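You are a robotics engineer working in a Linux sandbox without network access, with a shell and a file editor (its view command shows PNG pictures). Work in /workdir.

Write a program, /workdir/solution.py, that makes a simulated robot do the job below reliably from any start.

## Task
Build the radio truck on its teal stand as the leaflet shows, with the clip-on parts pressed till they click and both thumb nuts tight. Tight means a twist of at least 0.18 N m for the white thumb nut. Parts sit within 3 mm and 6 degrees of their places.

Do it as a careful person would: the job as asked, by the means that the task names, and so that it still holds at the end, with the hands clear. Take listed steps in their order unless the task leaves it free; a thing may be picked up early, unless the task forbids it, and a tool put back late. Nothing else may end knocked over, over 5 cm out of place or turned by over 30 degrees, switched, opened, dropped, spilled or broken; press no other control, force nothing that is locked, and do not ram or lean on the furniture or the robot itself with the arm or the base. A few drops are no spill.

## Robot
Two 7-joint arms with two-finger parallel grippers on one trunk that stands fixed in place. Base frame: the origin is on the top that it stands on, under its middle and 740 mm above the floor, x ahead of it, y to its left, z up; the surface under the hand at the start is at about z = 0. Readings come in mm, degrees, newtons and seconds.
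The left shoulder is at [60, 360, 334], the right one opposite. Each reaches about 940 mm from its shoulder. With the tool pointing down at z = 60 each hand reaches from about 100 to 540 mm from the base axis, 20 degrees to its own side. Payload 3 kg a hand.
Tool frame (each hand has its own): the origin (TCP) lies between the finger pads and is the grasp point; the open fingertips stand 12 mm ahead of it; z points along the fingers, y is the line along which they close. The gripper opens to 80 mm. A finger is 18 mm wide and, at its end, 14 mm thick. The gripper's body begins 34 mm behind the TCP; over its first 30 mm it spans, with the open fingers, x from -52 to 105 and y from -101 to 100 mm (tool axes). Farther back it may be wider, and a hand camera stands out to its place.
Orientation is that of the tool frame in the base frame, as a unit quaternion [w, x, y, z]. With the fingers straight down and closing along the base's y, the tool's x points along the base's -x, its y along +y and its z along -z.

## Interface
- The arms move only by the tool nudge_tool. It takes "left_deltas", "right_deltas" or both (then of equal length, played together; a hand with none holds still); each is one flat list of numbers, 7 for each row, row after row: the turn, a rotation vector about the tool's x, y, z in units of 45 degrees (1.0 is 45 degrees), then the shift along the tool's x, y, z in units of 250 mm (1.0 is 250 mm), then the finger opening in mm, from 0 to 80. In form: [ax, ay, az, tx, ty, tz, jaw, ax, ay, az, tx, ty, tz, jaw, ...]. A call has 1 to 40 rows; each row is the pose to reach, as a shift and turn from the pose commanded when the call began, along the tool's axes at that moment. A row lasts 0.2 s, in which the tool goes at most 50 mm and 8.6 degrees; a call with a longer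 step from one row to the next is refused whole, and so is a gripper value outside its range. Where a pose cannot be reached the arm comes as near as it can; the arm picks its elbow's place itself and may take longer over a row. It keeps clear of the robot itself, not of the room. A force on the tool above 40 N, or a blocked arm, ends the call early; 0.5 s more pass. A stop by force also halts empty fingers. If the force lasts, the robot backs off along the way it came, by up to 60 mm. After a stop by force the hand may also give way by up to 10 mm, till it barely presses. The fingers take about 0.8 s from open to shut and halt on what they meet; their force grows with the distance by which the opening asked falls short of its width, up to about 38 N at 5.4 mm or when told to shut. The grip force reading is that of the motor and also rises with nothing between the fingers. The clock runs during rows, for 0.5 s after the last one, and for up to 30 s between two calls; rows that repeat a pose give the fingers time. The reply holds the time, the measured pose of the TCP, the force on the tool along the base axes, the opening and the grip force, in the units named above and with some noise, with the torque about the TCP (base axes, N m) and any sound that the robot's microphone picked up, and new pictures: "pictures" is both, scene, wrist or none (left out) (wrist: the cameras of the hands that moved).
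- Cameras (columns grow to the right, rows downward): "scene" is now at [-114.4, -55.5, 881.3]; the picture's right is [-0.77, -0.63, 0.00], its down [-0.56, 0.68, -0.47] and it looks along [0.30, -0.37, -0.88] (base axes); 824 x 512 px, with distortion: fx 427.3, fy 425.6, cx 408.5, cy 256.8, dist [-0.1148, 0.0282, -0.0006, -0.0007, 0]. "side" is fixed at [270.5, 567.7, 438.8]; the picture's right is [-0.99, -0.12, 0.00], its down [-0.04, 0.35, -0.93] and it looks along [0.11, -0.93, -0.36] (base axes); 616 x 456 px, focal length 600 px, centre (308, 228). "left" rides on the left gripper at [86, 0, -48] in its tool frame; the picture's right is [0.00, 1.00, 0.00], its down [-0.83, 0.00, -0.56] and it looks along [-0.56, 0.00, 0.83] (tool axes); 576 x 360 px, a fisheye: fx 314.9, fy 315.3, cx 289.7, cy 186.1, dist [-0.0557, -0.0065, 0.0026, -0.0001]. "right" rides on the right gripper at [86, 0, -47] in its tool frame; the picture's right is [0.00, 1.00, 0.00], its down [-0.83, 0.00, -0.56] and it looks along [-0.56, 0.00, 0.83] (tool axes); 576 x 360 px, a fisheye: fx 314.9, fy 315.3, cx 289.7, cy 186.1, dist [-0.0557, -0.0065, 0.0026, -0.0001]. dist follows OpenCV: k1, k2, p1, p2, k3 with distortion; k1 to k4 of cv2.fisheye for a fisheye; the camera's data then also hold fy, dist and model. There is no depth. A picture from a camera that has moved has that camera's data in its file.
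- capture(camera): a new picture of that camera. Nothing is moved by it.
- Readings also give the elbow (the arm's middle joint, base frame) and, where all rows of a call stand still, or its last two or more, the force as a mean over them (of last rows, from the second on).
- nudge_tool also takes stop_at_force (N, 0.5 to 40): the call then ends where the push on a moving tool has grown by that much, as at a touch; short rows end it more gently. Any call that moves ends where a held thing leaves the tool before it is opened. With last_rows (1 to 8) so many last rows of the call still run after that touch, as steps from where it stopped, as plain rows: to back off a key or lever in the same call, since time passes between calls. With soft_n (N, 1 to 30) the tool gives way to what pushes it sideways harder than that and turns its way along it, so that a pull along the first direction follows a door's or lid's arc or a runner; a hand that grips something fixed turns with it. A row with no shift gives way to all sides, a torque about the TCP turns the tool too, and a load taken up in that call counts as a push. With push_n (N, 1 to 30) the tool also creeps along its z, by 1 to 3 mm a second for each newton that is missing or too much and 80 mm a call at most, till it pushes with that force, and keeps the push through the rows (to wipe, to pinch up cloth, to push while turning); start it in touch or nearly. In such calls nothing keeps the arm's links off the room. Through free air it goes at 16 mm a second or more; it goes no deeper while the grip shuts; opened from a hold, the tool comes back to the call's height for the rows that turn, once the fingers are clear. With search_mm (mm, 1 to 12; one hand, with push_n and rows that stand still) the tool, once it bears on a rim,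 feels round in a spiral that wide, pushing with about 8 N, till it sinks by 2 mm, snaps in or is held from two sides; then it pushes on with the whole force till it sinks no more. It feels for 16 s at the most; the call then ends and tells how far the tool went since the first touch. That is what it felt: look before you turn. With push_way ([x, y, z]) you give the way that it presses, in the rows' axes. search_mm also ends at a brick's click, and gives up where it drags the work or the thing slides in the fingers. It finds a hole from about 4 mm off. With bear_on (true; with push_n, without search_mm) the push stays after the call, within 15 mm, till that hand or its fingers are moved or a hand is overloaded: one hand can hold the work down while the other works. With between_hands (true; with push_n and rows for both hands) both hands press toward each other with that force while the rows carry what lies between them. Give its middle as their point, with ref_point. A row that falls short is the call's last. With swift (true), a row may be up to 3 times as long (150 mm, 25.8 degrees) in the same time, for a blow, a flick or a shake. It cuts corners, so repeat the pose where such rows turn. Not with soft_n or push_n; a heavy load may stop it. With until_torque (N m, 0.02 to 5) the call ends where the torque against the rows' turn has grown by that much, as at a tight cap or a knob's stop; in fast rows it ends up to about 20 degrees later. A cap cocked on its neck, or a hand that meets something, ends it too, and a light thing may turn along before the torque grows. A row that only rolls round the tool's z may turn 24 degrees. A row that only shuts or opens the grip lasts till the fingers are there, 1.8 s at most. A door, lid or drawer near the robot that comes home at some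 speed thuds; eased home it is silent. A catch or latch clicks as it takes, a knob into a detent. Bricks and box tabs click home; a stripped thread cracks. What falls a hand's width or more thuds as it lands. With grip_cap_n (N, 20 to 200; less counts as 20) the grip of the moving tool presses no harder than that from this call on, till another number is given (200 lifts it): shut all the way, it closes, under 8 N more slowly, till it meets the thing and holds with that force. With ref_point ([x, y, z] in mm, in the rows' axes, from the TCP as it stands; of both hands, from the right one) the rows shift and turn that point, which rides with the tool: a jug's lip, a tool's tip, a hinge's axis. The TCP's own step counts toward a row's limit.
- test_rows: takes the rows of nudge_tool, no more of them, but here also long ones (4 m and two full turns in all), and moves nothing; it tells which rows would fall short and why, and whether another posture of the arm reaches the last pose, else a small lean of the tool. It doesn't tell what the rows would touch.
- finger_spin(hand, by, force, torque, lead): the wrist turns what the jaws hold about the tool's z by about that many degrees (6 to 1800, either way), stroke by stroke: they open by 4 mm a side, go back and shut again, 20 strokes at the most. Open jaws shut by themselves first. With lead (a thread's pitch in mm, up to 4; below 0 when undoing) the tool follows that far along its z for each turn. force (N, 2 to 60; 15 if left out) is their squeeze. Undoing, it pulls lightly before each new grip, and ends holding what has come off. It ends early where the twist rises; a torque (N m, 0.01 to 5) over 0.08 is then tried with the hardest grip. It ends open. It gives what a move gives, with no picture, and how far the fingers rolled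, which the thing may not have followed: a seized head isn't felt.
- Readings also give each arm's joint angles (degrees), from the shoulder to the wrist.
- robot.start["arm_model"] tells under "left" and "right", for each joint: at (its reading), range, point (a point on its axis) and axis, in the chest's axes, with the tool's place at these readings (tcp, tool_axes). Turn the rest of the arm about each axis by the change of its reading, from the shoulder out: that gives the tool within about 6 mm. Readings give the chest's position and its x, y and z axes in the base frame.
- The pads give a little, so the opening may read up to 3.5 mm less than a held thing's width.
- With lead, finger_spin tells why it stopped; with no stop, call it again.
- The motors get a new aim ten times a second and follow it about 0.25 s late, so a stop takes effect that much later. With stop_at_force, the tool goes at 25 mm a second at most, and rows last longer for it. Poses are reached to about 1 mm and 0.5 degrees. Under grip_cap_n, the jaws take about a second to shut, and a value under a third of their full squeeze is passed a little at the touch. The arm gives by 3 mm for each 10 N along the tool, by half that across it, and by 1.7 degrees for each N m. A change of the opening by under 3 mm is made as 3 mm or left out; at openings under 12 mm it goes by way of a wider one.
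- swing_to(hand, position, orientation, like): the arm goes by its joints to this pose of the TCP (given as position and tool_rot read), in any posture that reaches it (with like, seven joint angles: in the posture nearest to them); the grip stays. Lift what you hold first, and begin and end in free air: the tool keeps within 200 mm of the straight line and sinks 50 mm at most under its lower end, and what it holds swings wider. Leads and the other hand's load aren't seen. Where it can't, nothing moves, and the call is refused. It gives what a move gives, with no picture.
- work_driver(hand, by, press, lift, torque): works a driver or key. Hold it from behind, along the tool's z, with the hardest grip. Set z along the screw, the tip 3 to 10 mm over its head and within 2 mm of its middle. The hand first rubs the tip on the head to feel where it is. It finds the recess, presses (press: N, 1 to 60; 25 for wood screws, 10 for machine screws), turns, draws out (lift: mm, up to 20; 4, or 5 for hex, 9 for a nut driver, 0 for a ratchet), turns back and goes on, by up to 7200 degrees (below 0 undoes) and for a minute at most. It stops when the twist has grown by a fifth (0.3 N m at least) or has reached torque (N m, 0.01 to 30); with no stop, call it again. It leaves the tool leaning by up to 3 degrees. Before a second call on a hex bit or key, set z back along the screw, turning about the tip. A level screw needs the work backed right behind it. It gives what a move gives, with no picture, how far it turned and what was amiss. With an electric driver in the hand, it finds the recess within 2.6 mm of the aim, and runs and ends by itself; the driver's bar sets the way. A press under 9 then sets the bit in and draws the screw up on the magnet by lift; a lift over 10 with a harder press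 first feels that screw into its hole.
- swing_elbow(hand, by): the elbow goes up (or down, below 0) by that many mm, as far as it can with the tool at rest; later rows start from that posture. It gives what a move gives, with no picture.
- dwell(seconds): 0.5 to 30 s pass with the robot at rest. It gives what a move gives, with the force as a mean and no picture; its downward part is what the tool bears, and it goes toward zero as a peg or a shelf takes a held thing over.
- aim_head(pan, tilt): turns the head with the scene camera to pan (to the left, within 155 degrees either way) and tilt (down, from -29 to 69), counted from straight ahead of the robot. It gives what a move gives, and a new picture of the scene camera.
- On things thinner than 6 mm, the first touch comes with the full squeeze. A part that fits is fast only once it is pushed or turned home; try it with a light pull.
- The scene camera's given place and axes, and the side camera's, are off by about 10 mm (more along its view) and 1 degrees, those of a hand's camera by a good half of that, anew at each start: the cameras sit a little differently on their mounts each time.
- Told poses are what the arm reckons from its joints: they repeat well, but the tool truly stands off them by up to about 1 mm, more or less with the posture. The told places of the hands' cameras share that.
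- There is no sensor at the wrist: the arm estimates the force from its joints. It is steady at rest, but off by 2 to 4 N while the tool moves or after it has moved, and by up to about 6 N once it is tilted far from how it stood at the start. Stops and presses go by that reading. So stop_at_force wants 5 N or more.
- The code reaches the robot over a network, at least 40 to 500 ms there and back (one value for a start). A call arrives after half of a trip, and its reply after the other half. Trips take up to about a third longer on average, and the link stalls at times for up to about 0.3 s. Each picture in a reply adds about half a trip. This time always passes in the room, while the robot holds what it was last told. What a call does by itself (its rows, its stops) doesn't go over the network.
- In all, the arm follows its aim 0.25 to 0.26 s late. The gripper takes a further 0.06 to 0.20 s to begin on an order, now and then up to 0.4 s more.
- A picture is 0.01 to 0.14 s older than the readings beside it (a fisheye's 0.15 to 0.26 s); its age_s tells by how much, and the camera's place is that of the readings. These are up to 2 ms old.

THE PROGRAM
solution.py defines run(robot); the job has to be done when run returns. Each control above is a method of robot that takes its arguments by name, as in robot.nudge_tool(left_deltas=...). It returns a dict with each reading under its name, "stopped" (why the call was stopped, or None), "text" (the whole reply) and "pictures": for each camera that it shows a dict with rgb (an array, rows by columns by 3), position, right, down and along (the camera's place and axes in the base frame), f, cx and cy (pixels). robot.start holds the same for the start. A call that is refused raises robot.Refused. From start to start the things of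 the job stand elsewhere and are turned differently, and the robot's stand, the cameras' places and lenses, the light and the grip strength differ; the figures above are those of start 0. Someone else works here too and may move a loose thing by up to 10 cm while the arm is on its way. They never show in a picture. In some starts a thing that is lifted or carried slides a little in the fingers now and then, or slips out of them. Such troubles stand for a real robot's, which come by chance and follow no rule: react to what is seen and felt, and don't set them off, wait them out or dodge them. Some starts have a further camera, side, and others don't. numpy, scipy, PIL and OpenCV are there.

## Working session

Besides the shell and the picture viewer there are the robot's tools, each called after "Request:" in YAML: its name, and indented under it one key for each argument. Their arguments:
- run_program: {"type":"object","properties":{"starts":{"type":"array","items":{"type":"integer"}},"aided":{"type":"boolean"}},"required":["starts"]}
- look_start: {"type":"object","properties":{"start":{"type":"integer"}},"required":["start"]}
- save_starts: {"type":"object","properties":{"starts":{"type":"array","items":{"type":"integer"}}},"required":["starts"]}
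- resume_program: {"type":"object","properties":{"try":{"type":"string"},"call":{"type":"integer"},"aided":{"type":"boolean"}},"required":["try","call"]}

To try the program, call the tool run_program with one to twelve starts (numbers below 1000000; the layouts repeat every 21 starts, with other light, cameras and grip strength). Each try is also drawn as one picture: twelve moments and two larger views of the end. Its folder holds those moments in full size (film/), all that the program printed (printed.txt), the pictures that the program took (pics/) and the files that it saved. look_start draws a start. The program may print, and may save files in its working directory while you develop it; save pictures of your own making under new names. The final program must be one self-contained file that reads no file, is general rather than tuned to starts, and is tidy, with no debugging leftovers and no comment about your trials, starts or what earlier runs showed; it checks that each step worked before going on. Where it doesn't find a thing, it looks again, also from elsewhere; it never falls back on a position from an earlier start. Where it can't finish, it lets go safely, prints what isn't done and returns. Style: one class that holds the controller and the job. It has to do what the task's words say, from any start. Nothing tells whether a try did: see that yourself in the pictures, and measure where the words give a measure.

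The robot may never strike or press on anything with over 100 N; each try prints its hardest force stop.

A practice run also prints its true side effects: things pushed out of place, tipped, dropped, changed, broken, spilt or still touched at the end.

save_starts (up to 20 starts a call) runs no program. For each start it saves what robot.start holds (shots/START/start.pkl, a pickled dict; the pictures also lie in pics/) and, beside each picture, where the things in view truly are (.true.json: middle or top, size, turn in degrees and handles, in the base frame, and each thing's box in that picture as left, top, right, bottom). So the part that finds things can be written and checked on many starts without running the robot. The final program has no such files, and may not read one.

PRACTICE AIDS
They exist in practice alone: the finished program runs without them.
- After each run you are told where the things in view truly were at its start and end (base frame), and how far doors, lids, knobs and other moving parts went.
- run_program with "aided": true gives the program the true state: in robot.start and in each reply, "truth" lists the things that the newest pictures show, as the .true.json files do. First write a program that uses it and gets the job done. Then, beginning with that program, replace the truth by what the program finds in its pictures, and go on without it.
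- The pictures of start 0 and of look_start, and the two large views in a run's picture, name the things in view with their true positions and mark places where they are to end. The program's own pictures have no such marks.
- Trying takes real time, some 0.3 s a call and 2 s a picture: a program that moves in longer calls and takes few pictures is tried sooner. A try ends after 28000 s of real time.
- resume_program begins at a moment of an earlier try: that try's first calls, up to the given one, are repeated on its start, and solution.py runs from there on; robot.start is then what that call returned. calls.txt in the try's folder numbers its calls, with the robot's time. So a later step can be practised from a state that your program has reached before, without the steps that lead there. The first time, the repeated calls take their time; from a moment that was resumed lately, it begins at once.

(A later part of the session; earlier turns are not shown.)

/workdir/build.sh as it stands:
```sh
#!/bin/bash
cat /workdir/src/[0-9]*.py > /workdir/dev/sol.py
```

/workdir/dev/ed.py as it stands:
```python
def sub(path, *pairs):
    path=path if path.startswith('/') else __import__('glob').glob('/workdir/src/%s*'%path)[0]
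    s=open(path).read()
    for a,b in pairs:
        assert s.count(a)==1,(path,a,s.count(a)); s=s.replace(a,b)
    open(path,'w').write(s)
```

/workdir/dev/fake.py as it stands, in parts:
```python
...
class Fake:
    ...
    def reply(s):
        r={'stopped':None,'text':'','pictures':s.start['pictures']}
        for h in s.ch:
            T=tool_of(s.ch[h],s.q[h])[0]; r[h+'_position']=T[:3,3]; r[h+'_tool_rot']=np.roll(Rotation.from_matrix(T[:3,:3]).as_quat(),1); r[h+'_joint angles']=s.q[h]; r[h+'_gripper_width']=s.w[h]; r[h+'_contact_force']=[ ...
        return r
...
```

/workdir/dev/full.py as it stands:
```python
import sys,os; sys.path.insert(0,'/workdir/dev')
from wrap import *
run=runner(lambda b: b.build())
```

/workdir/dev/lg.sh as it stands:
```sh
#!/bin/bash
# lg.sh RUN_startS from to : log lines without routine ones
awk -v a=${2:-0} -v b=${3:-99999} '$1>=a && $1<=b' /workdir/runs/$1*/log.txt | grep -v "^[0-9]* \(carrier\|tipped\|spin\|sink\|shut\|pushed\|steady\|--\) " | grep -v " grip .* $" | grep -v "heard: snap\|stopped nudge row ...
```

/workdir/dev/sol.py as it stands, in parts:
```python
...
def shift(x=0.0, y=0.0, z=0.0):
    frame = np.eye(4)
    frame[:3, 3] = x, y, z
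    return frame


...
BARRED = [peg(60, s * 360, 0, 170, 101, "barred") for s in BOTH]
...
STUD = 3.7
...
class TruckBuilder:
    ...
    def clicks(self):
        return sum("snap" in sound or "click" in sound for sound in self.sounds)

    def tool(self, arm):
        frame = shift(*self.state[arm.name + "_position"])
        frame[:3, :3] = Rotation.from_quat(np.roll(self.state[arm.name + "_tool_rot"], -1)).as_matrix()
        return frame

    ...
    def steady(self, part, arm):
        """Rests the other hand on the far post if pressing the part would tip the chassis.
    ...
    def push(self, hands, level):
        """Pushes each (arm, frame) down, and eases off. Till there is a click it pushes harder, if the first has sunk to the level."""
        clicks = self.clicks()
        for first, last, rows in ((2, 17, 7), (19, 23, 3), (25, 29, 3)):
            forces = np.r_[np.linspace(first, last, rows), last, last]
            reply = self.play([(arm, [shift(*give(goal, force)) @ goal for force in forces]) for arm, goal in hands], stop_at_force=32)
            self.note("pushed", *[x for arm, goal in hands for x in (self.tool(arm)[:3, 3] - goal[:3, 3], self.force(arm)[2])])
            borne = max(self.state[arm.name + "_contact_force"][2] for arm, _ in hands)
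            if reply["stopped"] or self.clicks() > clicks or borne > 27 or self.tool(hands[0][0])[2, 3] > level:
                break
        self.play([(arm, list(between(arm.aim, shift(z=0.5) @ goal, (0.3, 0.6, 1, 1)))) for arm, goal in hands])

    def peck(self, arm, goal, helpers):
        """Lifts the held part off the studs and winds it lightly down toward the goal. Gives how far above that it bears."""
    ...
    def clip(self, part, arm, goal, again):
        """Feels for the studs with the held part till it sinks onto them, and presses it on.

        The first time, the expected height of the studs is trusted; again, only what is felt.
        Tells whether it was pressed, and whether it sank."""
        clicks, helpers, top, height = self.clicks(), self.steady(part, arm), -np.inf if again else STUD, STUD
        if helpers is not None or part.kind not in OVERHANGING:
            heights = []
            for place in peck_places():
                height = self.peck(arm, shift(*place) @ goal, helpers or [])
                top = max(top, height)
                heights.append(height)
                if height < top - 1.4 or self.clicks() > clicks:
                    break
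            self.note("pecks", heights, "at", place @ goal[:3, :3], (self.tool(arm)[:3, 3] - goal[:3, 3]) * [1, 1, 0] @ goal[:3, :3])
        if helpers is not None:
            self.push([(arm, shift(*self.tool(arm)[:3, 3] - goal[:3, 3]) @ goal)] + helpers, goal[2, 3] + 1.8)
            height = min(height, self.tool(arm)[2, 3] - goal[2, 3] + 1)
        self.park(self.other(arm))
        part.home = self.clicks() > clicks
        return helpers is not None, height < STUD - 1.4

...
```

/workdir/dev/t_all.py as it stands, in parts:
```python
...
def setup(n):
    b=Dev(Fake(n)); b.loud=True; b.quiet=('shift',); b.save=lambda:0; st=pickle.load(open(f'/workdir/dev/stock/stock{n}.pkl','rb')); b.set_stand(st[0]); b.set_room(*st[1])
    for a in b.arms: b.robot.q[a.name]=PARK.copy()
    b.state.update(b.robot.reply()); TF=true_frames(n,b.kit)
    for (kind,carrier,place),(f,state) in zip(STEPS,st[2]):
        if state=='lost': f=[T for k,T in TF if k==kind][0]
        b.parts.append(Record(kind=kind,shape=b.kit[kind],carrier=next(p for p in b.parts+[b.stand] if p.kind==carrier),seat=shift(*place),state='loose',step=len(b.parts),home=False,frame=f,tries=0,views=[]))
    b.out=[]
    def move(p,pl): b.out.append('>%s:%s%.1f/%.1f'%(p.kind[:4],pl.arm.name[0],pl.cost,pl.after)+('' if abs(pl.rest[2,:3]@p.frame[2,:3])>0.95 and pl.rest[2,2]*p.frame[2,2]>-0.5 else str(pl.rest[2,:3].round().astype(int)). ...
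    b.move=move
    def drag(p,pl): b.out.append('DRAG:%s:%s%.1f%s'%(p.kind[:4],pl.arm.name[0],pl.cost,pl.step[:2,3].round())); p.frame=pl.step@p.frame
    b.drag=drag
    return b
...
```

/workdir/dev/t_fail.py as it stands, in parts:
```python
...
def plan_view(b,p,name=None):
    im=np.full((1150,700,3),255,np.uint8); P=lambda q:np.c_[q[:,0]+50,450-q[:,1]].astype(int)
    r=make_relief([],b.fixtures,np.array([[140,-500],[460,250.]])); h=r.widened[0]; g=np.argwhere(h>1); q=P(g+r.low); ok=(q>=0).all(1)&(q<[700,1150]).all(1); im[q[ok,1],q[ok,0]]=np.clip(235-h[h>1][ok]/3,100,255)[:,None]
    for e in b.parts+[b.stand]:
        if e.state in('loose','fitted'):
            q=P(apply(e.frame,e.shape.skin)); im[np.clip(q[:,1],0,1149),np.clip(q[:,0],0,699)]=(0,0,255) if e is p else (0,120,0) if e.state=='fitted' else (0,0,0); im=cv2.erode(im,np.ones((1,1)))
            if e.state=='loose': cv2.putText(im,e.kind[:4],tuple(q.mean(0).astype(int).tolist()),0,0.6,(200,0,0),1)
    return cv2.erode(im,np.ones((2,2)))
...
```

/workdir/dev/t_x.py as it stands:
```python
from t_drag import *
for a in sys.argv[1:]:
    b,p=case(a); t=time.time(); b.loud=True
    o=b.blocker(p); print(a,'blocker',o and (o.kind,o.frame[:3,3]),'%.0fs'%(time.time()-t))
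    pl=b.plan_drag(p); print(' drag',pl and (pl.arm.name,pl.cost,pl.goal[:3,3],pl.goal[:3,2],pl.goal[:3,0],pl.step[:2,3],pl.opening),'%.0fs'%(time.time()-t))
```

```bash
cd /workdir/dev; cat > /tmp/e.py <<'E'
import sys; sys.path.insert(0,'/workdir/dev')
from ed import sub
sub('75_',('''        """Pushes each (arm, frame) down, and eases off. Till there is a click it pushes harder, if the first has sunk to the level."""
''','''        """Pushes each (arm, frame) down and eases off. Tells whether the first sank to the level; if so, it pushes till a click."""
'''),
('''            borne = max(self.state[arm.name + "_contact_force"][2] for arm, _ in hands)
            if reply["stopped"] or self.clicks() > clicks or borne > 27 or self.tool(hands[0][0])[2, 3] > level:
                break
''','''            sunk, borne = self.tool(hands[0][0])[2, 3] < level, max(self.state[arm.name + "_contact_force"][2] for arm, _ in hands)
            if reply["stopped"] or self.clicks() > clicks or borne > 27 or not sunk:
                break
'''),
('''(0.3, 0.6, 1, 1)))) for arm, goal in hands])
''','''(0.3, 0.6, 1, 1)))) for arm, goal in hands])
        return sunk
'''),
('''clicks, helpers, top, height = self.clicks(), self.steady(part, arm), -np.inf if again else STUD, STUD''','''clicks, helpers, top = self.clicks(), self.steady(part, arm), -np.inf if again else STUD'''),
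('''        if helpers is not None:
            self.push([(arm, shift(*self.tool(arm)[:3, 3] - goal[:3, 3]) @ goal)] + helpers, goal[2, 3] + 1.8)
            height = min(height, self.tool(arm)[2, 3] - goal[2, 3] + 1)
''','''        rest = shift(*self.tool(arm)[:3, 3] - goal[:3, 3]) @ goal
        sunk = helpers is not None and self.push([(arm, rest)] + helpers, goal[2, 3] + 1.6)
'''),
('''return helpers is not None, height < STUD - 1.4''','''return helpers is not None, sunk'''))
sub('/workdir/dev/t_fail.py',('r.widened[0]','r.heights'))
E
../py /tmp/e.py && cd .. && ./build.sh && cd dev && (timeout 550 ../py t_x.py 060_start5:619:11 10_10 3_1 2>&1 | cut -c1-200 | head -20 & timeout 550 ../py t_all.py 2 10 2>&1 | cut -c1-600 | head; wait)
```

```text
060_start5:619:11 blocker None 0s
 drag ('left', np.float64(1.3384048807440099), array([ 149.38, -271.48,   28.03]), array([-0.47, -0.27, -0.84]), array([ 0.73,  0.42, -0.54]), array([-24.85,  92.73]), 80) 1s
10_10 blocker None 0s
 drag ('left', np.float64(3.0372777377821683), array([  13.46, -248.28,   28.36]), array([ 0.25, -0.53, -0.81]), array([-0.34,  0.73, -0.59]), array([ 6.21, 23.18]), 0) 2s
3_1 blocker ('aerial', array([175.  ,  21.05,   0.  ])) 5s
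 drag ('left', np.float64(2.5559183779025245), array([87.68, 35.82, 33.62]), array([-0.43, -0.16, -0.89]), array([-0.84, -0.3 ,  0.45]), array([-7.76, 28.98]), 0) 6s
2 [325.51  -0.18] 45s 362MB >plai:r0.6/0.0 >cab:l1.2/0.5 DRAG:exha:l0.0[-29.   8.] >exha:l1.3/2.4 (16s) >bull:l0.8/2.6 >aeri:r0.5/0.3 >roll:l2.6/3.9 ROLL =l3.9 >exha:l1.1/2.3
10 [325.71  -0.72] 63s 778MB >plai:l0.3/0.0 >seat:l0.6/0.1 >bull:r0.3/2.5 DRAG:roll:l0.0[-46.  12.] >roll:r1.6/4.2 >exha:r1.2/2.7 (24s) >chas:l4.6/1.0 >moto:r0.8/1.5 >rece:r2.3/0.4 >bump:l0.9/1.2 DRAG:nut:l3.0[ 6. 23.] >nut:l5.7/0.1 ROLL =r3.8 >exha:l1.4/2.7 EXHAU=l2.7
```

```bash
cd /workdir; ./build.sh; cp dev/full.py solution.py
```

```text
(no output)
```

Request:
run_program:
  starts: [0,2,3,10]
  aided: true

```text
start 0: the program ran to its end; ended at 2961 s after 1401 calls; force stops 0; side effects: none; picture: runs/064_start0/film.png
truly, at the start (base frame, mm): truck chassis middle [148.0, -654.0, 33.0], turned 62.0 degrees; truck battery middle [476.0, -225.0, 9.0], turned 69.0 degrees; plain axle middle [259.0, -236.0, 28.0], turned 0.0 degrees; geared axle middle [355.0, -148.0, 27.0], turned -10.0 degrees; truck body middle [342.0, -565.0, 18.0], turned -103.0 degrees; spare wheel middle [494.0, 17.0, 9.0], turned 78.0 degrees; truck motor middle [412.0, -339.0, 10.0], turned 166.0 degrees; radio receiver middle [279.0, -414.0, 8.0], turned -80.0 degrees; truck bumper middle [398.0, -400.0, 7.0], turned 92.0 degrees; bull bar middle [620.0, -656.0, 13.0], turned -31.0 degrees; white thumb nut middle [200.0, -397.0, 7.0], turned 59.0 degrees; white thumb nut middle [465.0, -383.0, 7.0], turned -6.0 degrees; truck seat middle [534.0, -621.0, 17.0], turned -95.0 degrees; roll bar middle [397.0,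 -16.0, 6.0], turned -97.0 degrees; truck aerial middle [433.0, -158.0, 46.0], turned -67.0 degrees; exhaust stack middle [230.0, -150.0, 7.0], turned 173.0 degrees
truly, at the end (base frame, mm): truck chassis middle [325.0, -300.0, 67.0], turned -90.0 degrees; truck battery middle [325.0, -290.0, 51.0], turned -90.0 degrees; plain axle middle [325.0, -228.0, 53.0], turned 89.0 degrees; geared axle middle [324.0, -372.0, 53.0], turned 90.0 degrees; truck body middle [326.0, -299.0, 76.0], turned -90.0 degrees; spare wheel middle [326.0, -210.0, 79.0], turned -147.0 degrees; truck motor middle [328.0, -242.0, 52.0], turned -90.0 degrees; radio receiver middle [325.0, -337.0, 50.0], turned 90.0 degrees; truck bumper middle [326.0, -185.0, 49.0], turned -90.0 degrees; bull bar middle [324.0, -414.0, 62.0], turned -90.0 degrees; white thumb nut middle [324.0, -390.0, 99.0], turned 132.0 degrees; white thumb nut middle [326.0, -210.0, 95.0], turned -168.0 degrees; truck seat middle [326.0, -289.0, 92.0], turned -90.0 degrees; roll bar middle [327.0, -252.0, 101.0], turned 91.0 degrees; truck aerial middle [342.0, -352.0, 137.0], turned -100.0 degrees; exhaust stack middle [310.0, -352.0, 112.0], turned -99.0 degrees
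The bull bar slipped out of the fingers.
The roll bar slipped out of the fingers.
The truck is built.
calls 1393 1900 s cpu 299 MB 741

start 2: the program ran to its end; ended at 2393 s after 1033 calls; force stops 0; side effects: none; picture: runs/064_start2/film.png
truly, at the start (base frame, mm): truck chassis middle [126.0, -189.0, 33.0], turned 5.0 degrees; truck battery middle [526.0, -225.0, 9.0], turned 148.0 degrees; plain axle middle [311.0, 117.0, 28.0], turned -99.0 degrees; geared axle middle [242.0, 260.0, 27.0], turned 122.0 degrees; truck body middle [424.0, -343.0, 18.0], turned 0.0 degrees; spare wheel middle [465.0, 85.0, 9.0], turned 72.0 degrees; truck motor middle [427.0, -35.0, 10.0], turned 27.0 degrees; radio receiver middle [398.0, -188.0, 8.0], turned -156.0 degrees; truck bumper middle [458.0, -137.0, 7.0], turned 147.0 degrees; bull bar middle [457.0, -266.0, 13.0], turned -177.0 degrees; white thumb nut middle [461.0, 17.0, 7.0], turned -81.0 degrees; white thumb nut middle [193.0, -30.0, 7.0], turned 180.0 degrees; truck seat middle [332.0, -238.0, 17.0], turned 17.0 degrees; roll bar middle [449.0, 278.0, 6.0], turned -80.0 degrees; truck aerial middle [363.0, 211.0, 46.0], turned -54.0 degrees; exhaust stack middle [276.0, -9.0, 7.0], turned 168.0 degrees
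truly, at the end (base frame, mm): truck chassis middle [325.0, 0.0, 67.0], turned -90.0 degrees; truck battery middle [325.0, 9.0, 51.0], turned 90.0 degrees; plain axle middle [325.0, -72.0, 53.0], turned 89.0 degrees; geared axle middle [326.0, 71.0, 53.0], turned -90.0 degrees; truck body middle [325.0, 1.0, 74.0], turned -90.0 degrees; spare wheel middle [326.0, 89.0, 79.0], turned 87.0 degrees; truck motor middle [328.0, 57.0, 52.0], turned -89.0 degrees; radio receiver middle [325.0, -37.0, 50.0], turned 90.0 degrees; truck bumper middle [325.0, 114.0, 49.0], turned -91.0 degrees; bull bar middle [325.0, -115.0, 62.0], turned -90.0 degrees; white thumb nut middle [325.0, -90.0, 95.0], turned 26.0 degrees; white thumb nut middle [325.0, 90.0, 95.0], turned 149.0 degrees; truck seat middle [325.0, 11.0, 91.0], turned -90.0 degrees; roll bar middle [326.0, 48.0, 100.0], turned 89.0 degrees; truck aerial middle [341.0, -54.0, 134.0], turned -55.0 degrees; exhaust stack middle [309.0, -53.0, 109.0], turned 152.0 degrees
The truck is built.
calls 1033 1469 s cpu 186 MB 744

start 3: the program ran to its end; ended at 2561 s after 959 calls; force stops 1, the hardest at 40 N; side effects: none; picture: runs/064_start3/film.png
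truly, at the start (base frame, mm): truck chassis middle [255.0, -206.0, 33.0], turned 89.0 degrees; truck battery middle [454.0, -135.0, 9.0], turned 172.0 degrees; plain axle middle [510.0, 281.0, 27.0], turned 166.0 degrees; geared axle middle [220.0, 255.0, 27.0], turned 111.0 degrees; truck body middle [352.0, -249.0, 18.0], turned -96.0 degrees; spare wheel middle [393.0, 221.0, 9.0], turned 73.0 degrees; truck motor middle [87.0, 35.0, 10.0], turned -165.0 degrees; radio receiver middle [471.0, 98.0, 8.0], turned -148.0 degrees; truck bumper middle [488.0, -226.0, 7.0], turned 163.0 degrees; bull bar middle [422.0, -440.0, 13.0], turned 18.0 degrees; white thumb nut middle [113.0, -71.0, 7.0], turned -133.0 degrees; white thumb nut middle [388.0, 154.0, 7.0], turned 152.0 degrees; truck seat middle [339.0, -95.0, 17.0], turned 25.0 degrees; roll bar middle [452.0, -49.0, 6.0], turned -119.0 degrees; truck aerial middle [359.0, 88.0, 46.0], turned -95.0 degrees; exhaust stack middle [112.0, -168.0, 7.0], turned -55.0 degrees
truly, at the end (base frame, mm): truck chassis middle [325.0, 0.0, 67.0], turned -91.0 degrees; truck battery middle [326.0, 11.0, 51.0], turned 89.0 degrees; plain axle middle [324.0, -71.0, 53.0], turned 89.0 degrees; geared axle middle [326.0, 73.0, 53.0], turned -91.0 degrees; truck body middle [325.0, 2.0, 74.0], turned -91.0 degrees; spare wheel middle [327.0, 90.0, 79.0], turned 42.0 degrees; truck motor middle [329.0, 58.0, 52.0], turned -91.0 degrees; radio receiver middle [324.0, -37.0, 50.0], turned -91.0 degrees; truck bumper middle [327.0, 115.0, 49.0], turned -91.0 degrees; bull bar middle [323.0, -114.0, 62.0], turned -90.0 degrees; white thumb nut middle [326.0, 90.0, 95.0], turned 16.0 degrees; white thumb nut middle [324.0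, -90.0, 95.0], turned 45.0 degrees; truck seat middle [372.0, -217.0, 17.0], turned -30.0 degrees; roll bar middle [452.0, -49.0, 6.0], turned -119.0 degrees; truck aerial middle [282.0, -262.0, 46.0], turned 86.0 degrees; exhaust stack middle [112.0, -168.0, 7.0], turned -55.0 degrees
The nut slipped out of the fingers.
The nut slipped out of the fingers.
Not fitted: roll bar, seat, exhaust, aerial, cab, beacon, beacon
calls 959 2086 s cpu 933 MB 918

start 10: the program ran to its end; ended at 1596 s after 747 calls; force stops 0; side effects: none; picture: runs/064_start10/film.png
truly, at the start (base frame, mm): truck chassis middle [247.0, -359.0, 33.0], turned -81.0 degrees; truck battery middle [477.0, 31.0, 9.0], turned 41.0 degrees; plain axle middle [358.0, 174.0, 27.0], turned 178.0 degrees; geared axle middle [119.0, 196.0, 27.0], turned 22.0 degrees; truck body middle [346.0, -268.0, 18.0], turned -91.0 degrees; spare wheel middle [500.0, 310.0, 9.0], turned -143.0 degrees; truck motor middle [283.0, 253.0, 10.0], turned 130.0 degrees; radio receiver middle [125.0, -32.0, 8.0], turned -87.0 degrees; truck bumper middle [499.0, -318.0, 7.0], turned 161.0 degrees; bull bar middle [431.0, -208.0, 13.0], turned 91.0 degrees; white thumb nut middle [446.0, -35.0, 7.0], turned 172.0 degrees; white thumb nut middle [16.0, -257.0, 7.0], turned 1.0 degrees; truck seat middle [325.0, -107.0, 17.0], turned -168.0 degrees; roll bar middle [250.0, -25.0, 6.0], turned -108.0 degrees; truck aerial middle [408.0, 260.0, 46.0], turned -88.0 degrees; exhaust stack middle [259.0, 156.0, 7.0], turned -38.0 degrees
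truly, at the end (base frame, mm): truck chassis middle [325.0, 0.0, 67.0], turned -90.0 degrees; truck battery middle [325.0, 10.0, 51.0], turned -90.0 degrees; plain axle middle [325.0, -72.0, 53.0], turned 90.0 degrees; geared axle middle [326.0, 72.0, 53.0], turned -91.0 degrees; truck body middle [325.0, 1.0, 74.0], turned -90.0 degrees; spare wheel middle [326.0, 89.0, 79.0], turned 95.0 degrees; truck motor middle [329.0, 57.0, 52.0], turned -90.0 degrees; radio receiver middle [325.0, -37.0, 50.0], turned 89.0 degrees; truck bumper middle [326.0, 114.0, 49.0], turned -90.0 degrees; bull bar middle [324.0, -115.0, 62.0], turned -90.0 degrees; white thumb nut middle [446.0, -35.0, 7.0], turned 172.0 degrees; white thumb nut middle [16.0, -257.0, 7.0], turned 1.0 degrees; truck seat middle [430.0, -278.0, 17.0], turned -90.0 degrees; roll bar middle [294.0, 247.0, 6.0], turned -90.0 degrees; truck aerial middle [408.0, 260.0, 46.0], turned -88.0 degrees; exhaust stack middle [175.0, 6.0, 7.0], turned -90.0 degrees
Not fitted: nut, nut, roll bar, seat, exhaust, aerial, cab, beacon, beacon
calls 747 1348 s cpu 657 MB 898
```

```bash
cd /workdir; W=150 dev/lg.sh 064_start0 0 1500 | head -150
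```

```text
21 mount left [-1.6 -0.8 5.3 -0.5 0.3 0.5] [325.7 -299.3 -0.5] [0.45 2316]
65 mount right [-1.5 -1.3 -0.1 -0.5 0.6 0.4] [324.4 -299.3 -0.1] [0.59 2360]
87 found exhaust 0.80 [230.3 -149.6 7.0] [1.0 -0.0 0.0]
87 shift aerial left 0.35 0.23 [235.00 -36.85]
106 shift plain axle right 0.72 0.00 [430.00 -81.85]
130 shift geared axle right 3.01 0.28 [475.00 -711.85]
154 shift cab right 2.41 0.32 [130.00 -156.85]
165   refused swing_to right
173 shift receiver right 1.37 0.68 [325.00 23.15]
176   short right [371.6 -285.1 129.3] [93.8 126.9 -7.3] 38.58 [41 -12 -47 174 -64 1 -12] [(row 10: the arm would meet the robot's body; short by 5.0 
188   refused swing_to right
189   refused swing_to right
191   refused swing_to right
192   short right [542.0 93.9 165.0] [14.7 7.4 9.3] 5.54 [95 63 -74 97 -106 -33 119] [(row 3: joint 6, 7 at its end (1 is at the shoulder); short by 6
192 put back
199 shift receiver right 1.68 0.68 [325.00 23.15]
219 shift battery left 0.89 0.67 [310.00 -51.85]
238 shift chassis right 1.34 1.12 [190.00 -666.85]
240   refused swing_to right
253   refused swing_to right
261 shift beacon left 2.02 0.73 [280.00 -111.85]
284 shift exhaust right 1.88 2.55 [415.00 -567.75]
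304 shift nut left 1.56 0.73 [235.00 -141.85]
325 shift nut left 3.25 0.22 [205.00 -216.85]
342 shift bumper right 2.03 1.29 [250.00 18.80]
362 == chassis right 1.12 [1 0 16 0 8 0] 8.00 4.00 [8 7]
376 place chassis 0.49 [-1.1 -0.6 -0.3 0.0 0.2 -0.0] 1
409 review exhaust 0.44
409 found chassis 0.90 [189.1 -666.0 31.3] [0.0 -0.0 1.0]
409 seek chassis 15 []
409 == chassis right 1.16 [1 0 16 0 8 0] 8.00 4.00 [7 7]
412   refused swing_to right
428 place chassis 0.49 [0.0 0.0 0.1 -0.0 0.0 0.0] 7
434   refused swing_to right
449 == motor left 1.51 [8 3 20 0 0 0] 8.00 2.00 [0 0]
475 pecks [2.00] at [0.0 0.0 0.0] [-0.1 -0.4 0.0]
484 == battery left 0.67 [0 0 20 0 0 0] 8.00 4.00 [0 0]
507 == receiver left 0.68 [0 0 17 0 0 180] 8.00 4.00 [0 0]
527 pecks [2.91 0.91] at [0.0 -1.6 -0.0] [-0.4 -1.8 0.0]
533 == geared axle right 0.37 [0 43 4 0 0 90] 8.00 4.00 [0 14]
565 == plain axle left 0.00 [0 43 4 0 0 90] 8.00 4.00 [0 0]
595 == bumper left 1.29 [-11 0 16 0 -8 0] 8.00 4.00 [7 7]
619 pecks [0.57] at [0.0 0.0 0.0] [-0.5 0.3 0.1]
628 shift bull bar right 0.47 2.30 [443.68 -612.43]
647 == bull bar right 2.30 [16 0 11 0 56 0] 8.00 4.00 [33 56]
659   SLIP  []
681 found bull bar 0.93 [376.1 -417.4 19.1] [0.0 0.0 1.0]
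681 seek bull bar 11 []
681 shift bull bar right 3.72 2.11 [396.19 -664.65]
688 draw out [24.00 0.00]
699 == bull bar right 2.11 [11 0 17 0 32 0] 8.00 4.00 [32 32]
728 pecks [3.8 3.8 3.9 3.7 3.8 3.9 3.8 1.6] at [-1.2 0.8 -0.7] [-1.3 1.2 -0.8]
737 == body right 2.59 [11 0 18 -37 0 176] 8.00 4.00 [24 24]
775 inspect body 4.71 1.09 [0.3 -0.0 1.0 -1.9 -1.4 -0.4]
786 inspect body 3.98 0.98 [-0.1 0.7 1.5 -2.2 -0.7 -0.6]
786 == spare wheel left 0.31 [0 0 17 0 0 0] 8.00 4.00 [0 0]
819 == nut left 0.13 [0 0 15 0 0 180] 8.00 4.00 [0 0]
857 == nut left 0.87 [0 0 15 0 0 0] 8.00 4.00 [0 0]
887   short left [323.3 -391.4 110.9] [0.0 -1.5 2.6] 0.50 [59 68 25 46 -25 69 -57] []
895   short left [324.2 -390.7 111.2] [0.9 -0.8 3.0] 0.57 [59 68 25 47 -24 69 -57] []
907 put back
917 == nut left 0.85 [0 0 15 0 0 180] 8.00 4.00 [0 0]
949   short left [324.1 -390.8 111.1] [0.1 -1.1 2.8] 0.43 [61 67 21 47 -20 68 -88] []
957   short left [323.8 -390.4 111.4] [-0.3 -0.7 3.1] 0.11 [61 67 21 46 -20 69 -88] []
965   short left [323.8 -391.0 111.3] [-0.2 -1.2 3.0] 0.09 [61 68 21 46 -20 69 -88] []
969 put back
978 == nut left 0.87 [0 0 15 0 0 180] 8.00 4.00 [0 0]
1015 == roll bar right 3.32 [10 0 40 85 0 159] 8.00 4.00 [40 56]
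1029   SLIP  []
1058 found roll bar 1.25 [345.5 9.0 6.2] [1.0 0.0 -0.1]
1058 seek roll bar 13 []
1058 shift roll bar left 0.70 3.73 [400.55 -91.87]
1074 == roll bar right 3.73 [10 0 33 73 0 164] 8.00 4.00 [48 48]
1114 pecks [4.3 4.0 4.4 4.1 4.1 4.0 4.0 3.4 4.2 4.2 4.2 4.2 4.1 3.3 4.0 4.0 4.2 4.2 4.3 3.9 4.0] at [0.0 0.0 0.0] [0.7 0.2 -0.8]
1127 pecks [4.2 2.8 4.0 4.1 4.2 3.9 4.1 1.6] at [-0.9 0.8 1.0] [-0.5 1.0 0.5]
1132 shift seat right 0.54 0.48 [430.87 -66.35]
1154 == seat left 0.48 [0 0 15 0 0 0] 8.00 4.00 [0 0]
1168 SLID [0.0 3.7 0.0]
1176 pecks [2.8 5.4 2.8] at [1.4 -0.8 -0.0] [0.8 -0.7 -0.0]
1184 pecks [3.3 6.1 3.2] at [1.4 -0.8 -0.0] [1.0 -0.3 -0.0]
1191 thumb seat left 0.31 [12.5 -0.0 24.8 0.0 -9.0 -0.0]
1201 == seat left 0.79 [1 0 15 0 8 0] 8.00 4.00 [7 7]
1218 pecks [1.88] at [0.0 0.0 0.0] [-0.5 -0.1 -0.1]
1224 == exhaust right 2.68 [10 0 20 73 0 164] 8.00 4.00 [41 48]
1246 pecks [4.78 2.48] at [0.8 -1.1 -0.8] [1.3 -0.6 -1.4]
1251 == aerial left 0.23 [0 0 90 0 0 0] 8.00 4.00 [0 0]
1275 pecks [2.5 4.9 4.8 2.7] at [-0.8 1.4 0.0] [-0.8 1.6 0.0]
1281 == cab left 0.38 [-9 0 32 0 -8 0] 8.00 4.00 [7 7]
1307 pecks [1.43] at [0.0 0.0 0.0] [0.3 0.4 -0.0]
1314 shift beacon right 5.25 0.65 [280.00 -36.85]
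1335 == beacon left 0.65 [0 0 15 0 0 180] 8.00 4.00 [0 0]
1361 pecks [3.4 3.3 6.3 6.3 3.4] at [0.0 0.0 0.0] [0.4 0.0 -0.0]
1366 == beacon left 0.30 [0 0 15 0 0 0] 8.00 4.00 [0 0]
1386 pecks [5.16 2.76] at [1.1 -1.1 0.0] [1.4 -1.3 0.0]
```

```bash
cd /workdir; cat src/35_detect.py
```

```text
# ---------------------------------------------------------------- finding parts on the table

CELL = 1.5
LEVELS = np.array([0, 4, 8, 12, 16, 21, 27, 33, 41, 49, 55])
BINS, RIM = 12, 90
# Logarithms of red over green, blue over green and brightness over the table's, then how far each may stray.
PAINTS = {"black": (0.02, 0, -1.0, 0.12, 0.15, 0.45), "grey": (0, 0.04, -0.45, 0.1, 0.1, 0.35),
          "metal": (0, 0.02, 0, 0.1, 0.1, 0.5), "white": (0.04, -0.05, 0.3, 0.1, 0.1, 0.35),
          "red": (1.0, -0.08, -0.25, 0.45, 0.25, 0.7), "green": (-0.6, -0.45, -0.35, 0.35, 0.3, 0.7),
          "blue": (-0.3, 0.45, -0.35, 0.25, 0.3, 0.7), "yellow": (0.23, -1.0, -0.3, 0.17, 0.6, 0.8),
          "orange": (0.6, -0.65, -0.4, 0.3, 0.45, 0.7), "amber": (0.5, -1.0, -0.2, 0.25, 0.55, 0.7),
          "brass": (0.17, -0.35, -0.3, 0.14, 0.3, 0.6), "teal": (-0.7, 0, -0.2, 0.45, 0.15, 0.7)}
GLINT = BINS + len(PAINTS)
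# Large and plainly coloured parts are found first, so that small grey ones are not mistaken for bits of them.
FINDING_ORDER = ("body", "chassis", "cab", "geared axle", "plain axle", "spare wheel", "roll bar", "battery", "receiver",
                 "seat", "nut", "aerial", "beacon", "bumper", "bull bar", "motor", "exhaust")
UNSTEADY = ("roll bar", "bull bar", "exhaust")


def hues(colours):
    red, green, blue = np.moveaxis(colours, -1, 0)
    return np.log(np.stack([red / green, blue / green, (red + green + blue) / 3], -1))


def likeness(features, paints):
    return 1 / (1 + (((features - paints[..., :3]) / paints[..., 3:]) ** 2).sum(-1) ** 2)


def paint_support(views, shape, frame, others=()):
    """How well the pictures show each of the shape's paints where it should be, set off from what is round it (0 to 1)."""
    spots, marks = apply(frame, shape.spots), []
    ring = spins("z", 24)[:, :3, 0] * (shape.radius + 4)
    for view in views:
        shown = np.flatnonzero(in_picture(view, project(view, spots)))
        for blocker in [(shape, frame), *view.blockers, *others]:
            shown = shown[~hidden(*blocker, spots[shown], view.frame[:3, 3])]
        if len(shown):
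            inside, outside = (hues((sample(smoothed(view.image), project(view, points)) + 2) / view.grey)
                               for points in (spots[shown], apply(frame, shape.middle) + ring @ view.frame[:3, :3].T))
            paints = np.array(list(PAINTS.values()))[shape.paints[shown]] * [1, 1, 1, 1.2, 1.2, 2]
            contrast = norm(inside - np.clip(inside, *np.percentile(outside, (30, 70), 0)), axis=1) / 0.1 - 0.2
            marks += zip(shape.paints[shown], likeness(inside, paints) * np.clip(np.maximum(contrast, norm(inside, axis=1) / 0.4 - 1), 0, 1))
    paints, values = np.reshape(marks, (-1, 2)).T
    counts = np.bincount(paints.astype(int))
    weights = np.minimum(counts, 8) / np.maximum(counts, 1)
    return float(weights[paints.astype(int)] @ values / max(1, weights @ counts))


def merit_of(views, shape, frame, others):
    return support(views, shape, frame, others)[0] + 0.5 * paint_support(views, shape, frame, others)


def make_map(views, low, high, screens=()):
    """Stacks the views into colours and level edges of the space over a patch of the table, as far as no screen hides it."""
    grid = np.mgrid[low[0]:high[0]:CELL, low[1]:high[1]:CELL].transpose(1, 2, 0)
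    sums = np.zeros((len(LEVELS),) + grid.shape[:2] + (6,), np.float32)
    for view in views:
        eye = view.frame[:3, 3]
        coarse = np.dstack([grid[::4, ::4], np.full(grid[::4, ::4].shape[:2], 10)])
        distance, pixels = norm(coarse - eye, axis=2), project(view, coarse)
        weight = in_picture(view, pixels, 8) * np.clip(3 * eye[2] / distance - 1.6, 0, 1) * (250 / np.maximum(distance, 200))
        for shape, frame in [*view.blockers, *screens]:
            weight[weight > 0] *= ~hidden(shape, frame, coarse[weight > 0], eye)
        weight = cv2.blur(cv2.erode(weight.astype(np.float32), np.ones((3, 3))), (3, 3))
        if weight.sum() < 10:
            continue
        left, top, width, height = cv2.boundingRect((weight > 0).astype(np.uint8))
        inner = np.s_[top:top + height, left:left + width]
        fine = np.mgrid[0:4 * height - 3, 0:4 * width - 3][::-1].transpose(1, 2, 0) / 4
        weight = sample(weight[inner], fine)[..., None]
        for level, height in enumerate(LEVELS):
            pixels = sample(project(view, coarse[inner] + [0, 0, height - 10]).astype(np.float32), fine)
            image = sample(smoothed(view.image), pixels) * (100 / view.grey)
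            layer = np.dstack([image, edge_field(image), np.ones_like(weight)]) * weight * in_picture(view, pixels)[..., None]
            sums[level, 4 * top:4 * top + len(fine), 4 * left:4 * left + fine.shape[1]] += layer
    weights = sums[..., 5:]
    colours = (sums[..., :3] + 1) / (weights + 0.01) + 2
    ground = cv2.resize(colours[0].mean(2), None, fx=0.25, fy=0.25, interpolation=cv2.INTER_AREA)
    ground = cv2.medianBlur(np.clip(ground, 0, 255).astype(np.uint8), 7)
    ground = cv2.blur(cv2.morphologyEx(ground, cv2.MORPH_CLOSE, np.ones((13, 13))), (5, 5))
    colours /= cv2.resize(ground, grid.shape[1::-1])[..., None] + np.float32(1)
    return Record(low=np.array(low[:2], float), grid=grid, colours=colours, edges=sums[..., 3:5] / (weights + 0.3),
                  seen=weights[2, ..., 0])


def evidence(chart):
    """Per level, how well each cell bears out an edge of each direction and each paint (0 to 100), with a rim round it."""
    angles = 2 * np.pi * np.arange(BINS) / BINS
    stack = np.zeros((len(LEVELS), GLINT + 1) + tuple(np.add(chart.seen.shape, 2 * RIM)), np.int8)
    for layers, colours, edges in zip(stack[..., RIM:-RIM, RIM:-RIM], chart.colours, chart.edges):
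        edges = cv2.GaussianBlur(edges, (0, 0), 0.7)
        for layer, angle in zip(layers, angles):
            layer[:] = 100 * (edges[..., 1] * np.sin(angle) - edges[..., 0] * np.cos(angle))
        features = hues(colours)
        for layer, paint in zip(layers[BINS:], PAINTS.values()):
            layer[:] = 100 * likeness(features, np.float32(paint))
        ridge = features[..., 2] - cv2.GaussianBlur(features[..., 2], (0, 0), 4)
        layers[GLINT] = np.clip(np.minimum(ridge, features[..., 2] + 0.02) * 8, -1, 1.2) * layers[BINS + list(PAINTS).index("metal")]
        layers[BINS + list(PAINTS).index("metal")] *= abs(features[..., 2]) > 0.09
    return stack


def offsets(stack, points, layers):
    """Places in the flattened stack of points given from the chart's corner."""
    cells = (points[:, :2] / CELL).round().astype(int) + RIM
    return np.array([abs(points[:, 2:] - LEVELS).argmin(1), layers, *cells.T]).T @ stack.strides


def scan(stack, cells, template, turns):
    """For each cell, a template's best score over the given turns, and that turn."""
    scores, flat = [], stack.ravel()
    for angle in turns:
        frame = turn("z", angle)
        bins = ((template.angles + angle) * BINS / 180).round().astype(int) % BINS
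        edges, spots = offsets(stack, apply(frame, template.edges), bins), offsets(stack, apply(frame, template.spots), template.paints)
        scores.append(flat[cells + edges[:, None]].mean(0) + 0.4 * flat[cells + spots[:, None]].mean(0))
    return np.max(scores, 0) / 100, np.array(turns)[np.argmax(scores, 0)]


def proposals(chart, stack, busy, shape, templates, count):
    """The best scoring frames of a shape by each of the templates, among the busy cells of the chart."""
    paint, size = BINS + np.bincount(shape.paints).argmax(), int(shape.radius / CELL / 1.5) | 1
    share = cv2.blur(stack[1:8, paint, RIM:-RIM, RIM:-RIM].max(0).astype(np.float32), (size, size))
    busy = busy & (cv2.dilate(share, np.ones((size, size))) > (-1 if shape.gleam else 15))
    cells, places, found = np.argwhere(busy) @ stack.strides[2:], chart.grid[busy], []
    for template in templates if len(cells) else ():
        scores, turns = scan(stack, cells, template, template.turns)
        for _ in range(count):
            best = scores.argmax()
            found.append((scores[best], shift(*places[best]) @ turn("z", turns[best]) @ template.pose))
            scores[norm(places - places[best], axis=1) < 7] = -1
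    return sorted(found, key=lambda each: -each[0])


def footprint(chart, shape, frame, margin):
    mask = np.zeros(chart.seen.shape, np.uint8)
    cells = ((apply(frame, shape.skin)[:, :2] - chart.low) / CELL).round().astype(int)
    mask[tuple(cells[((cells >= 0) & (cells < mask.shape)).all(1)].T)] = 1
    return cv2.distanceTransform(1 - mask, cv2.DIST_L2, 3) <= margin / CELL


def overlap(shape, frame, others):
    """The largest share of a shape that lies well inside one of the others."""
    points = apply(frame, shape.skin[::3])
    return max([(depths(other, apply(inv(place), points)).min(1) < -1.5).mean() for other, place in others
                if norm(apply(place, other.middle) - apply(frame, shape.middle)) < other.radius + shape.radius] + [0])


def settle(views, shape, frame, others):
    """Fits a resting shape to the pictures; where it leans on one of the others, it may be raised and tilted."""
    middle = shift(*apply(frame, shape.middle))
    members = [(shape, inv(middle) @ frame)]
    flat = shift(z=-apply(frame, shape.corners)[:, 2].min()) @ frame
    leans = overlap(shape, shift(z=-2) @ flat, others) > 0 or abs(flat[2, 3] - frame[2, 3]) > 2
    spread = (3, 3, 3, 5, 5, 4) if leans else (3, 3, 0.5, 0.4, 0.4, 4)
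    return fit(views, members, middle, spread, others=others) @ members[0][1]


def pin_down(views, shape, frame, others, span, loyalty=0):
    """The best fit of a resting shape near the frame, either way round; turning it round costs the loyalty."""
    middle = shift(*apply(frame, shape.middle))
    others = [(other, place) for other, place in others
              if norm(apply(place, other.middle) - middle[:3, 3]) < other.radius + shape.radius + 70]
    upright = shape.symmetries[:, :3, :3] @ frame[2, :3] @ frame[2, :3] > 0.98
    step = min(6, 150 / shape.radius)
    turns = [(0,)] if upright.sum() > 2 else [(angle - step, angle, angle + step) for angle in (0, 180)[:3 - upright.sum()]]
    options = [frame] + [search(views, shape, frame, span, np.outer(each, (0, 0, 1)), others) for each in turns]
    options = [settle(views, shape, option, others) for option in options]
    return max(options, key=lambda option: merit_of(views, shape, option, others) - loyalty * apart(option, frame)[1] / 180)


def find_near(views, shape, seat, others):
    """The frame of a part that should be on its seat but may be askew, and the merit of that fit."""
    turns = np.mgrid[-2:3, -2:3, -1:2].reshape(3, -1).T * min(12, 400 / shape.radius) @ seat[:3, :3].T
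    options = [seat] + [search(views[-1:], shape, seat, 9, each, others) for each in (turns, [(0, 0, 180)])]
    options = [fit(views, [(shape, np.eye(4))], option, (2, 2, 2, 2, 2, 3), others=others) for option in options]
    merits = [merit_of(views, shape, option, others) + 0.08 * (option is options[0]) for option in options]
    return options[np.argmax(merits)], max(merits)


def find_parts(chart, views, kit, kinds, others, allowed, tumbled, doubt):
    """Yields (kind, frame, merit) for those of the kinds that the chart shows, given the (shape, frame) pairs known.

    Unless they may have tumbled, parts that stand firmly are only sought the right way up.
    doubt gives for a kind and a frame what is to be taken off its merit."""
    stack, others = evidence(chart), list(others)
    strength = cv2.dilate(cv2.blur(norm(chart.edges[1:7], axis=3).max(0), (5, 5)), np.ones((17, 17)))
    busy = allowed & (chart.seen > 0.1) & ((strength > 0.18) | (norm(hues(chart.colours[3]), axis=2) > 0.3))
    busy[1::2], busy[:, 1::2] = False, False
    for shape, frame in others:
        if shape is not kit["stand"]:
            busy &= ~footprint(chart, shape, frame, 3)
            stack[:, :, RIM:-RIM, RIM:-RIM] *= ~footprint(chart, shape, frame, 1)
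    for kind in sorted(kinds, key=FINDING_ORDER.index):
        shape, options = kit[kind], []
        templates = [each for each in shape.templates
                     if tumbled or each.pose[2, 2] > (-0.5 if kind in UNSTEADY else 0.99)]
        for score, frame in proposals(chart, stack, busy, shape, templates, 6)[:10]:
            near = best_views(views, apply(frame, shape.middle), 6)
            if near and score > 0.3:
                frame = settle(near, shape, frame, others)
                if overlap(shape, frame, others) < 0.03:
                    hidden_away = support(near, shape, frame, others)[1] < 40
                    options.append((merit_of(near, shape, frame, others) + 0.6 * score - 0.3 * hidden_away - doubt(kind, frame), frame))
        merit, frame = max(options, key=lambda each: each[0], default=(0, None))
        if merit > 0.62:
            frame = pin_down(best_views(views, apply(frame, shape.middle), 8), shape, frame, others, shape.radius / 6)
            others.append((shape, frame))
            busy &= ~footprint(chart, shape, frame, 6)
            stack[:, :, RIM:-RIM, RIM:-RIM] *= ~footprint(chart, shape, frame, 2)
            yield kind, frame, merit


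def long_lines(chart, axis, length):
    """Where the chart has a long straight edge on the table whose normal is the given axis."""
    strength = np.maximum(chart.edges[0, ..., 0] * (2 * axis - 1), 0)
    strength = cv2.dilate(strength, np.ones((3, 1) if axis == 0 else (1, 3)))
    size = int(length / CELL) | 1
    return cv2.blur(strength, (size, 1) if axis == 0 else (1, size))


def find_wall(chart, nearest):
    """The y of the crease between the table and the wall on the right, or None."""
    ys = chart.grid[0, :, 1]
    seen = chart.seen > 0.3
    profile = (long_lines(chart, 1, 10) * seen).sum(0) / (seen.sum(0) + 60) * (ys < nearest)
    return ys[profile > 0.6 * profile.max()].max() + 3 if profile.max() > 0.25 else None


def find_easels(chart, nearest):
    """The foot's x and the span in y of each leaflet."""
    feature = np.log(chart.colours[0, ..., 0] / chart.colours[0, ..., 2])
    paper = cv2.blur(((feature > 0.07) & (feature < 0.35)).astype(np.float32), (21, 5))
    feet = (long_lines(chart, 0, 30) > 0.25) & (np.roll(paper, -5, 0) > 0.45) & (chart.grid[..., 0] > nearest)
    feet = cv2.morphologyEx(feet.astype(np.uint8), cv2.MORPH_CLOSE, np.ones((1, 41)))
    count, labels = cv2.connectedComponents(feet)
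    found = []
    for label in range(1, count):
        xs, ys = chart.grid[labels == label].T
        ends = ys.min() - 4, ys.max() + (4 if ys.max() < chart.grid[0, -1, 1] - 30 else 600)
        if np.ptp(ys) > (200 if ends[1] - ends[0] < 600 else 30):
            found.append((np.percentile(xs, 5), *ends))
    return found


def resting_poses(shape, symmetries):
    """The frames in which the shape rests on a table, with its middle over the origin; upright comes first."""
    points = shape.middle + np.mgrid[-11:12, -11:12, -11:12].reshape(3, -1).T * np.ptp(shape.corners, axis=0) / 23
    shape.centre = points[depths(shape, points).min(1) < 0].mean(0)
    planes = np.unique(ConvexHull(shape.corners).equations.round(4) + 0.0, axis=0)
    heights = -(planes[:, :3] @ shape.centre + planes[:, 3])
    feet = shape.centre + planes[:, :3] * heights[:, None]
    stable = (feet @ planes[:, :3].T + planes[:, 3]).max(1) < 0.02
    downs = []
    for down in sorted(planes[stable, :3], key=lambda way: round(way[2], 2) + abs(way[1]) / 10):
        if all((symmetries[:, :3, :3] @ down @ known).max() < 0.96 for known in downs):
            downs.append(unit(down * (abs(down) > 0.03)))
    poses = []
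    for down in downs:
        axis = np.cross(down, [0, 0, -1]) if abs(down[2]) < 0.9999 else np.array([0, 1, 0])
        pose = twist(np.r_[0, 0, 0, unit(axis) * np.degrees(np.arccos(np.clip(-down[2], -1, 1)))])
        poses.append(shift(*-apply(pose, shape.middle)[:2], -apply(pose, shape.corners)[:, 2].min()) @ pose)
    return poses


def make_template(shape, pose, dice):
    """The level edges and painted spots that a resting shape shows from above, and the turns that tell it apart."""
    eyes = [np.array([x, y, 300.0]) for x, y in ((0, 0), (150, 40), (-40, 150), (-150, -40), (40, -150))]
    points, tangents = map(np.vstack, zip(*(outline(shape, pose, eye) for eye in eyes)))
    level = dice.choice(np.flatnonzero((abs(tangents[:, 2]) < 0.6) & (points[:, 2] < LEVELS[-1] + 4)), 110)
    spots = apply(pose, shape.spots)
    shown = np.flatnonzero((sum(~hidden(shape, pose, spots, eye) for eye in eyes) >= 3) & (spots[:, 2] < LEVELS[-1] + 4))
    shown = shown[np.linspace(0, len(shown) - 1, 40).astype(int)]
    alike = (shape.symmetries[:, :3, :3] @ pose[2, :3] @ pose[2, :3] > 0.999).sum()
    span = norm(points[:, :2], axis=1).max()
    return Record(pose=pose, edges=points[level], angles=np.degrees(np.arctan2(tangents[level, 0], -tangents[level, 1])),
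                  spots=spots[shown], paints=BINS + shape.paints[shown],
                  turns=np.arange(0, 360 / alike, min(15, 190 / span)))


def make_kit():
    """The shape of each kind of part, with its symmetries and a template for each resting pose."""
    kit, dice = {}, np.random.default_rng(0)
    for kind, solids in SOLIDS.items():
        shape = kit[kind] = make_shape(solids)
        shape.symmetries, shape.gleam = SYMMETRIES[kind], make_shape(GLEAM) if kind == "exhaust" else None
        inside = depths(shape, shape.skin)
        colours = shape.colours[np.where(inside < 0.01, np.arange(len(solids)), -1).argmax(1)]
        groups = [dice.permutation(np.flatnonzero(colours == paint)) for paint in PAINTS]
        groups = [group[:int(6 * len(group) ** 0.5)] for group in groups]
        shape.spots, shape.paints = shape.skin[np.concatenate(groups)], np.repeat(range(len(PAINTS)), list(map(len, groups)))
        poses = [pose for pose in resting_poses(shape, shape.symmetries) if apply(pose, shape.centre)[2] < 45]
        shape.templates = [make_template(shape, pose, dice) for pose in poses if kind != "stand"]
    for template in kit["exhaust"].templates:
        template.spots = apply(template.pose, np.linspace((0, 0, 3), (0, 0, 40), 20))
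        template.paints = np.full(20, GLINT)
    return kit


def best_views(views, point, count):
    """The nearest views that have the point well inside their picture and in plain sight."""
    shown = [view for view in views if in_picture(view, project(view, point), 12)
             and not any(hidden(*blocker, point[None], view.frame[:3, 3])[0] for blocker in view.blockers)]
    return sorted(shown, key=lambda view: norm(view.frame[:3, 3] - point))[:count]
```

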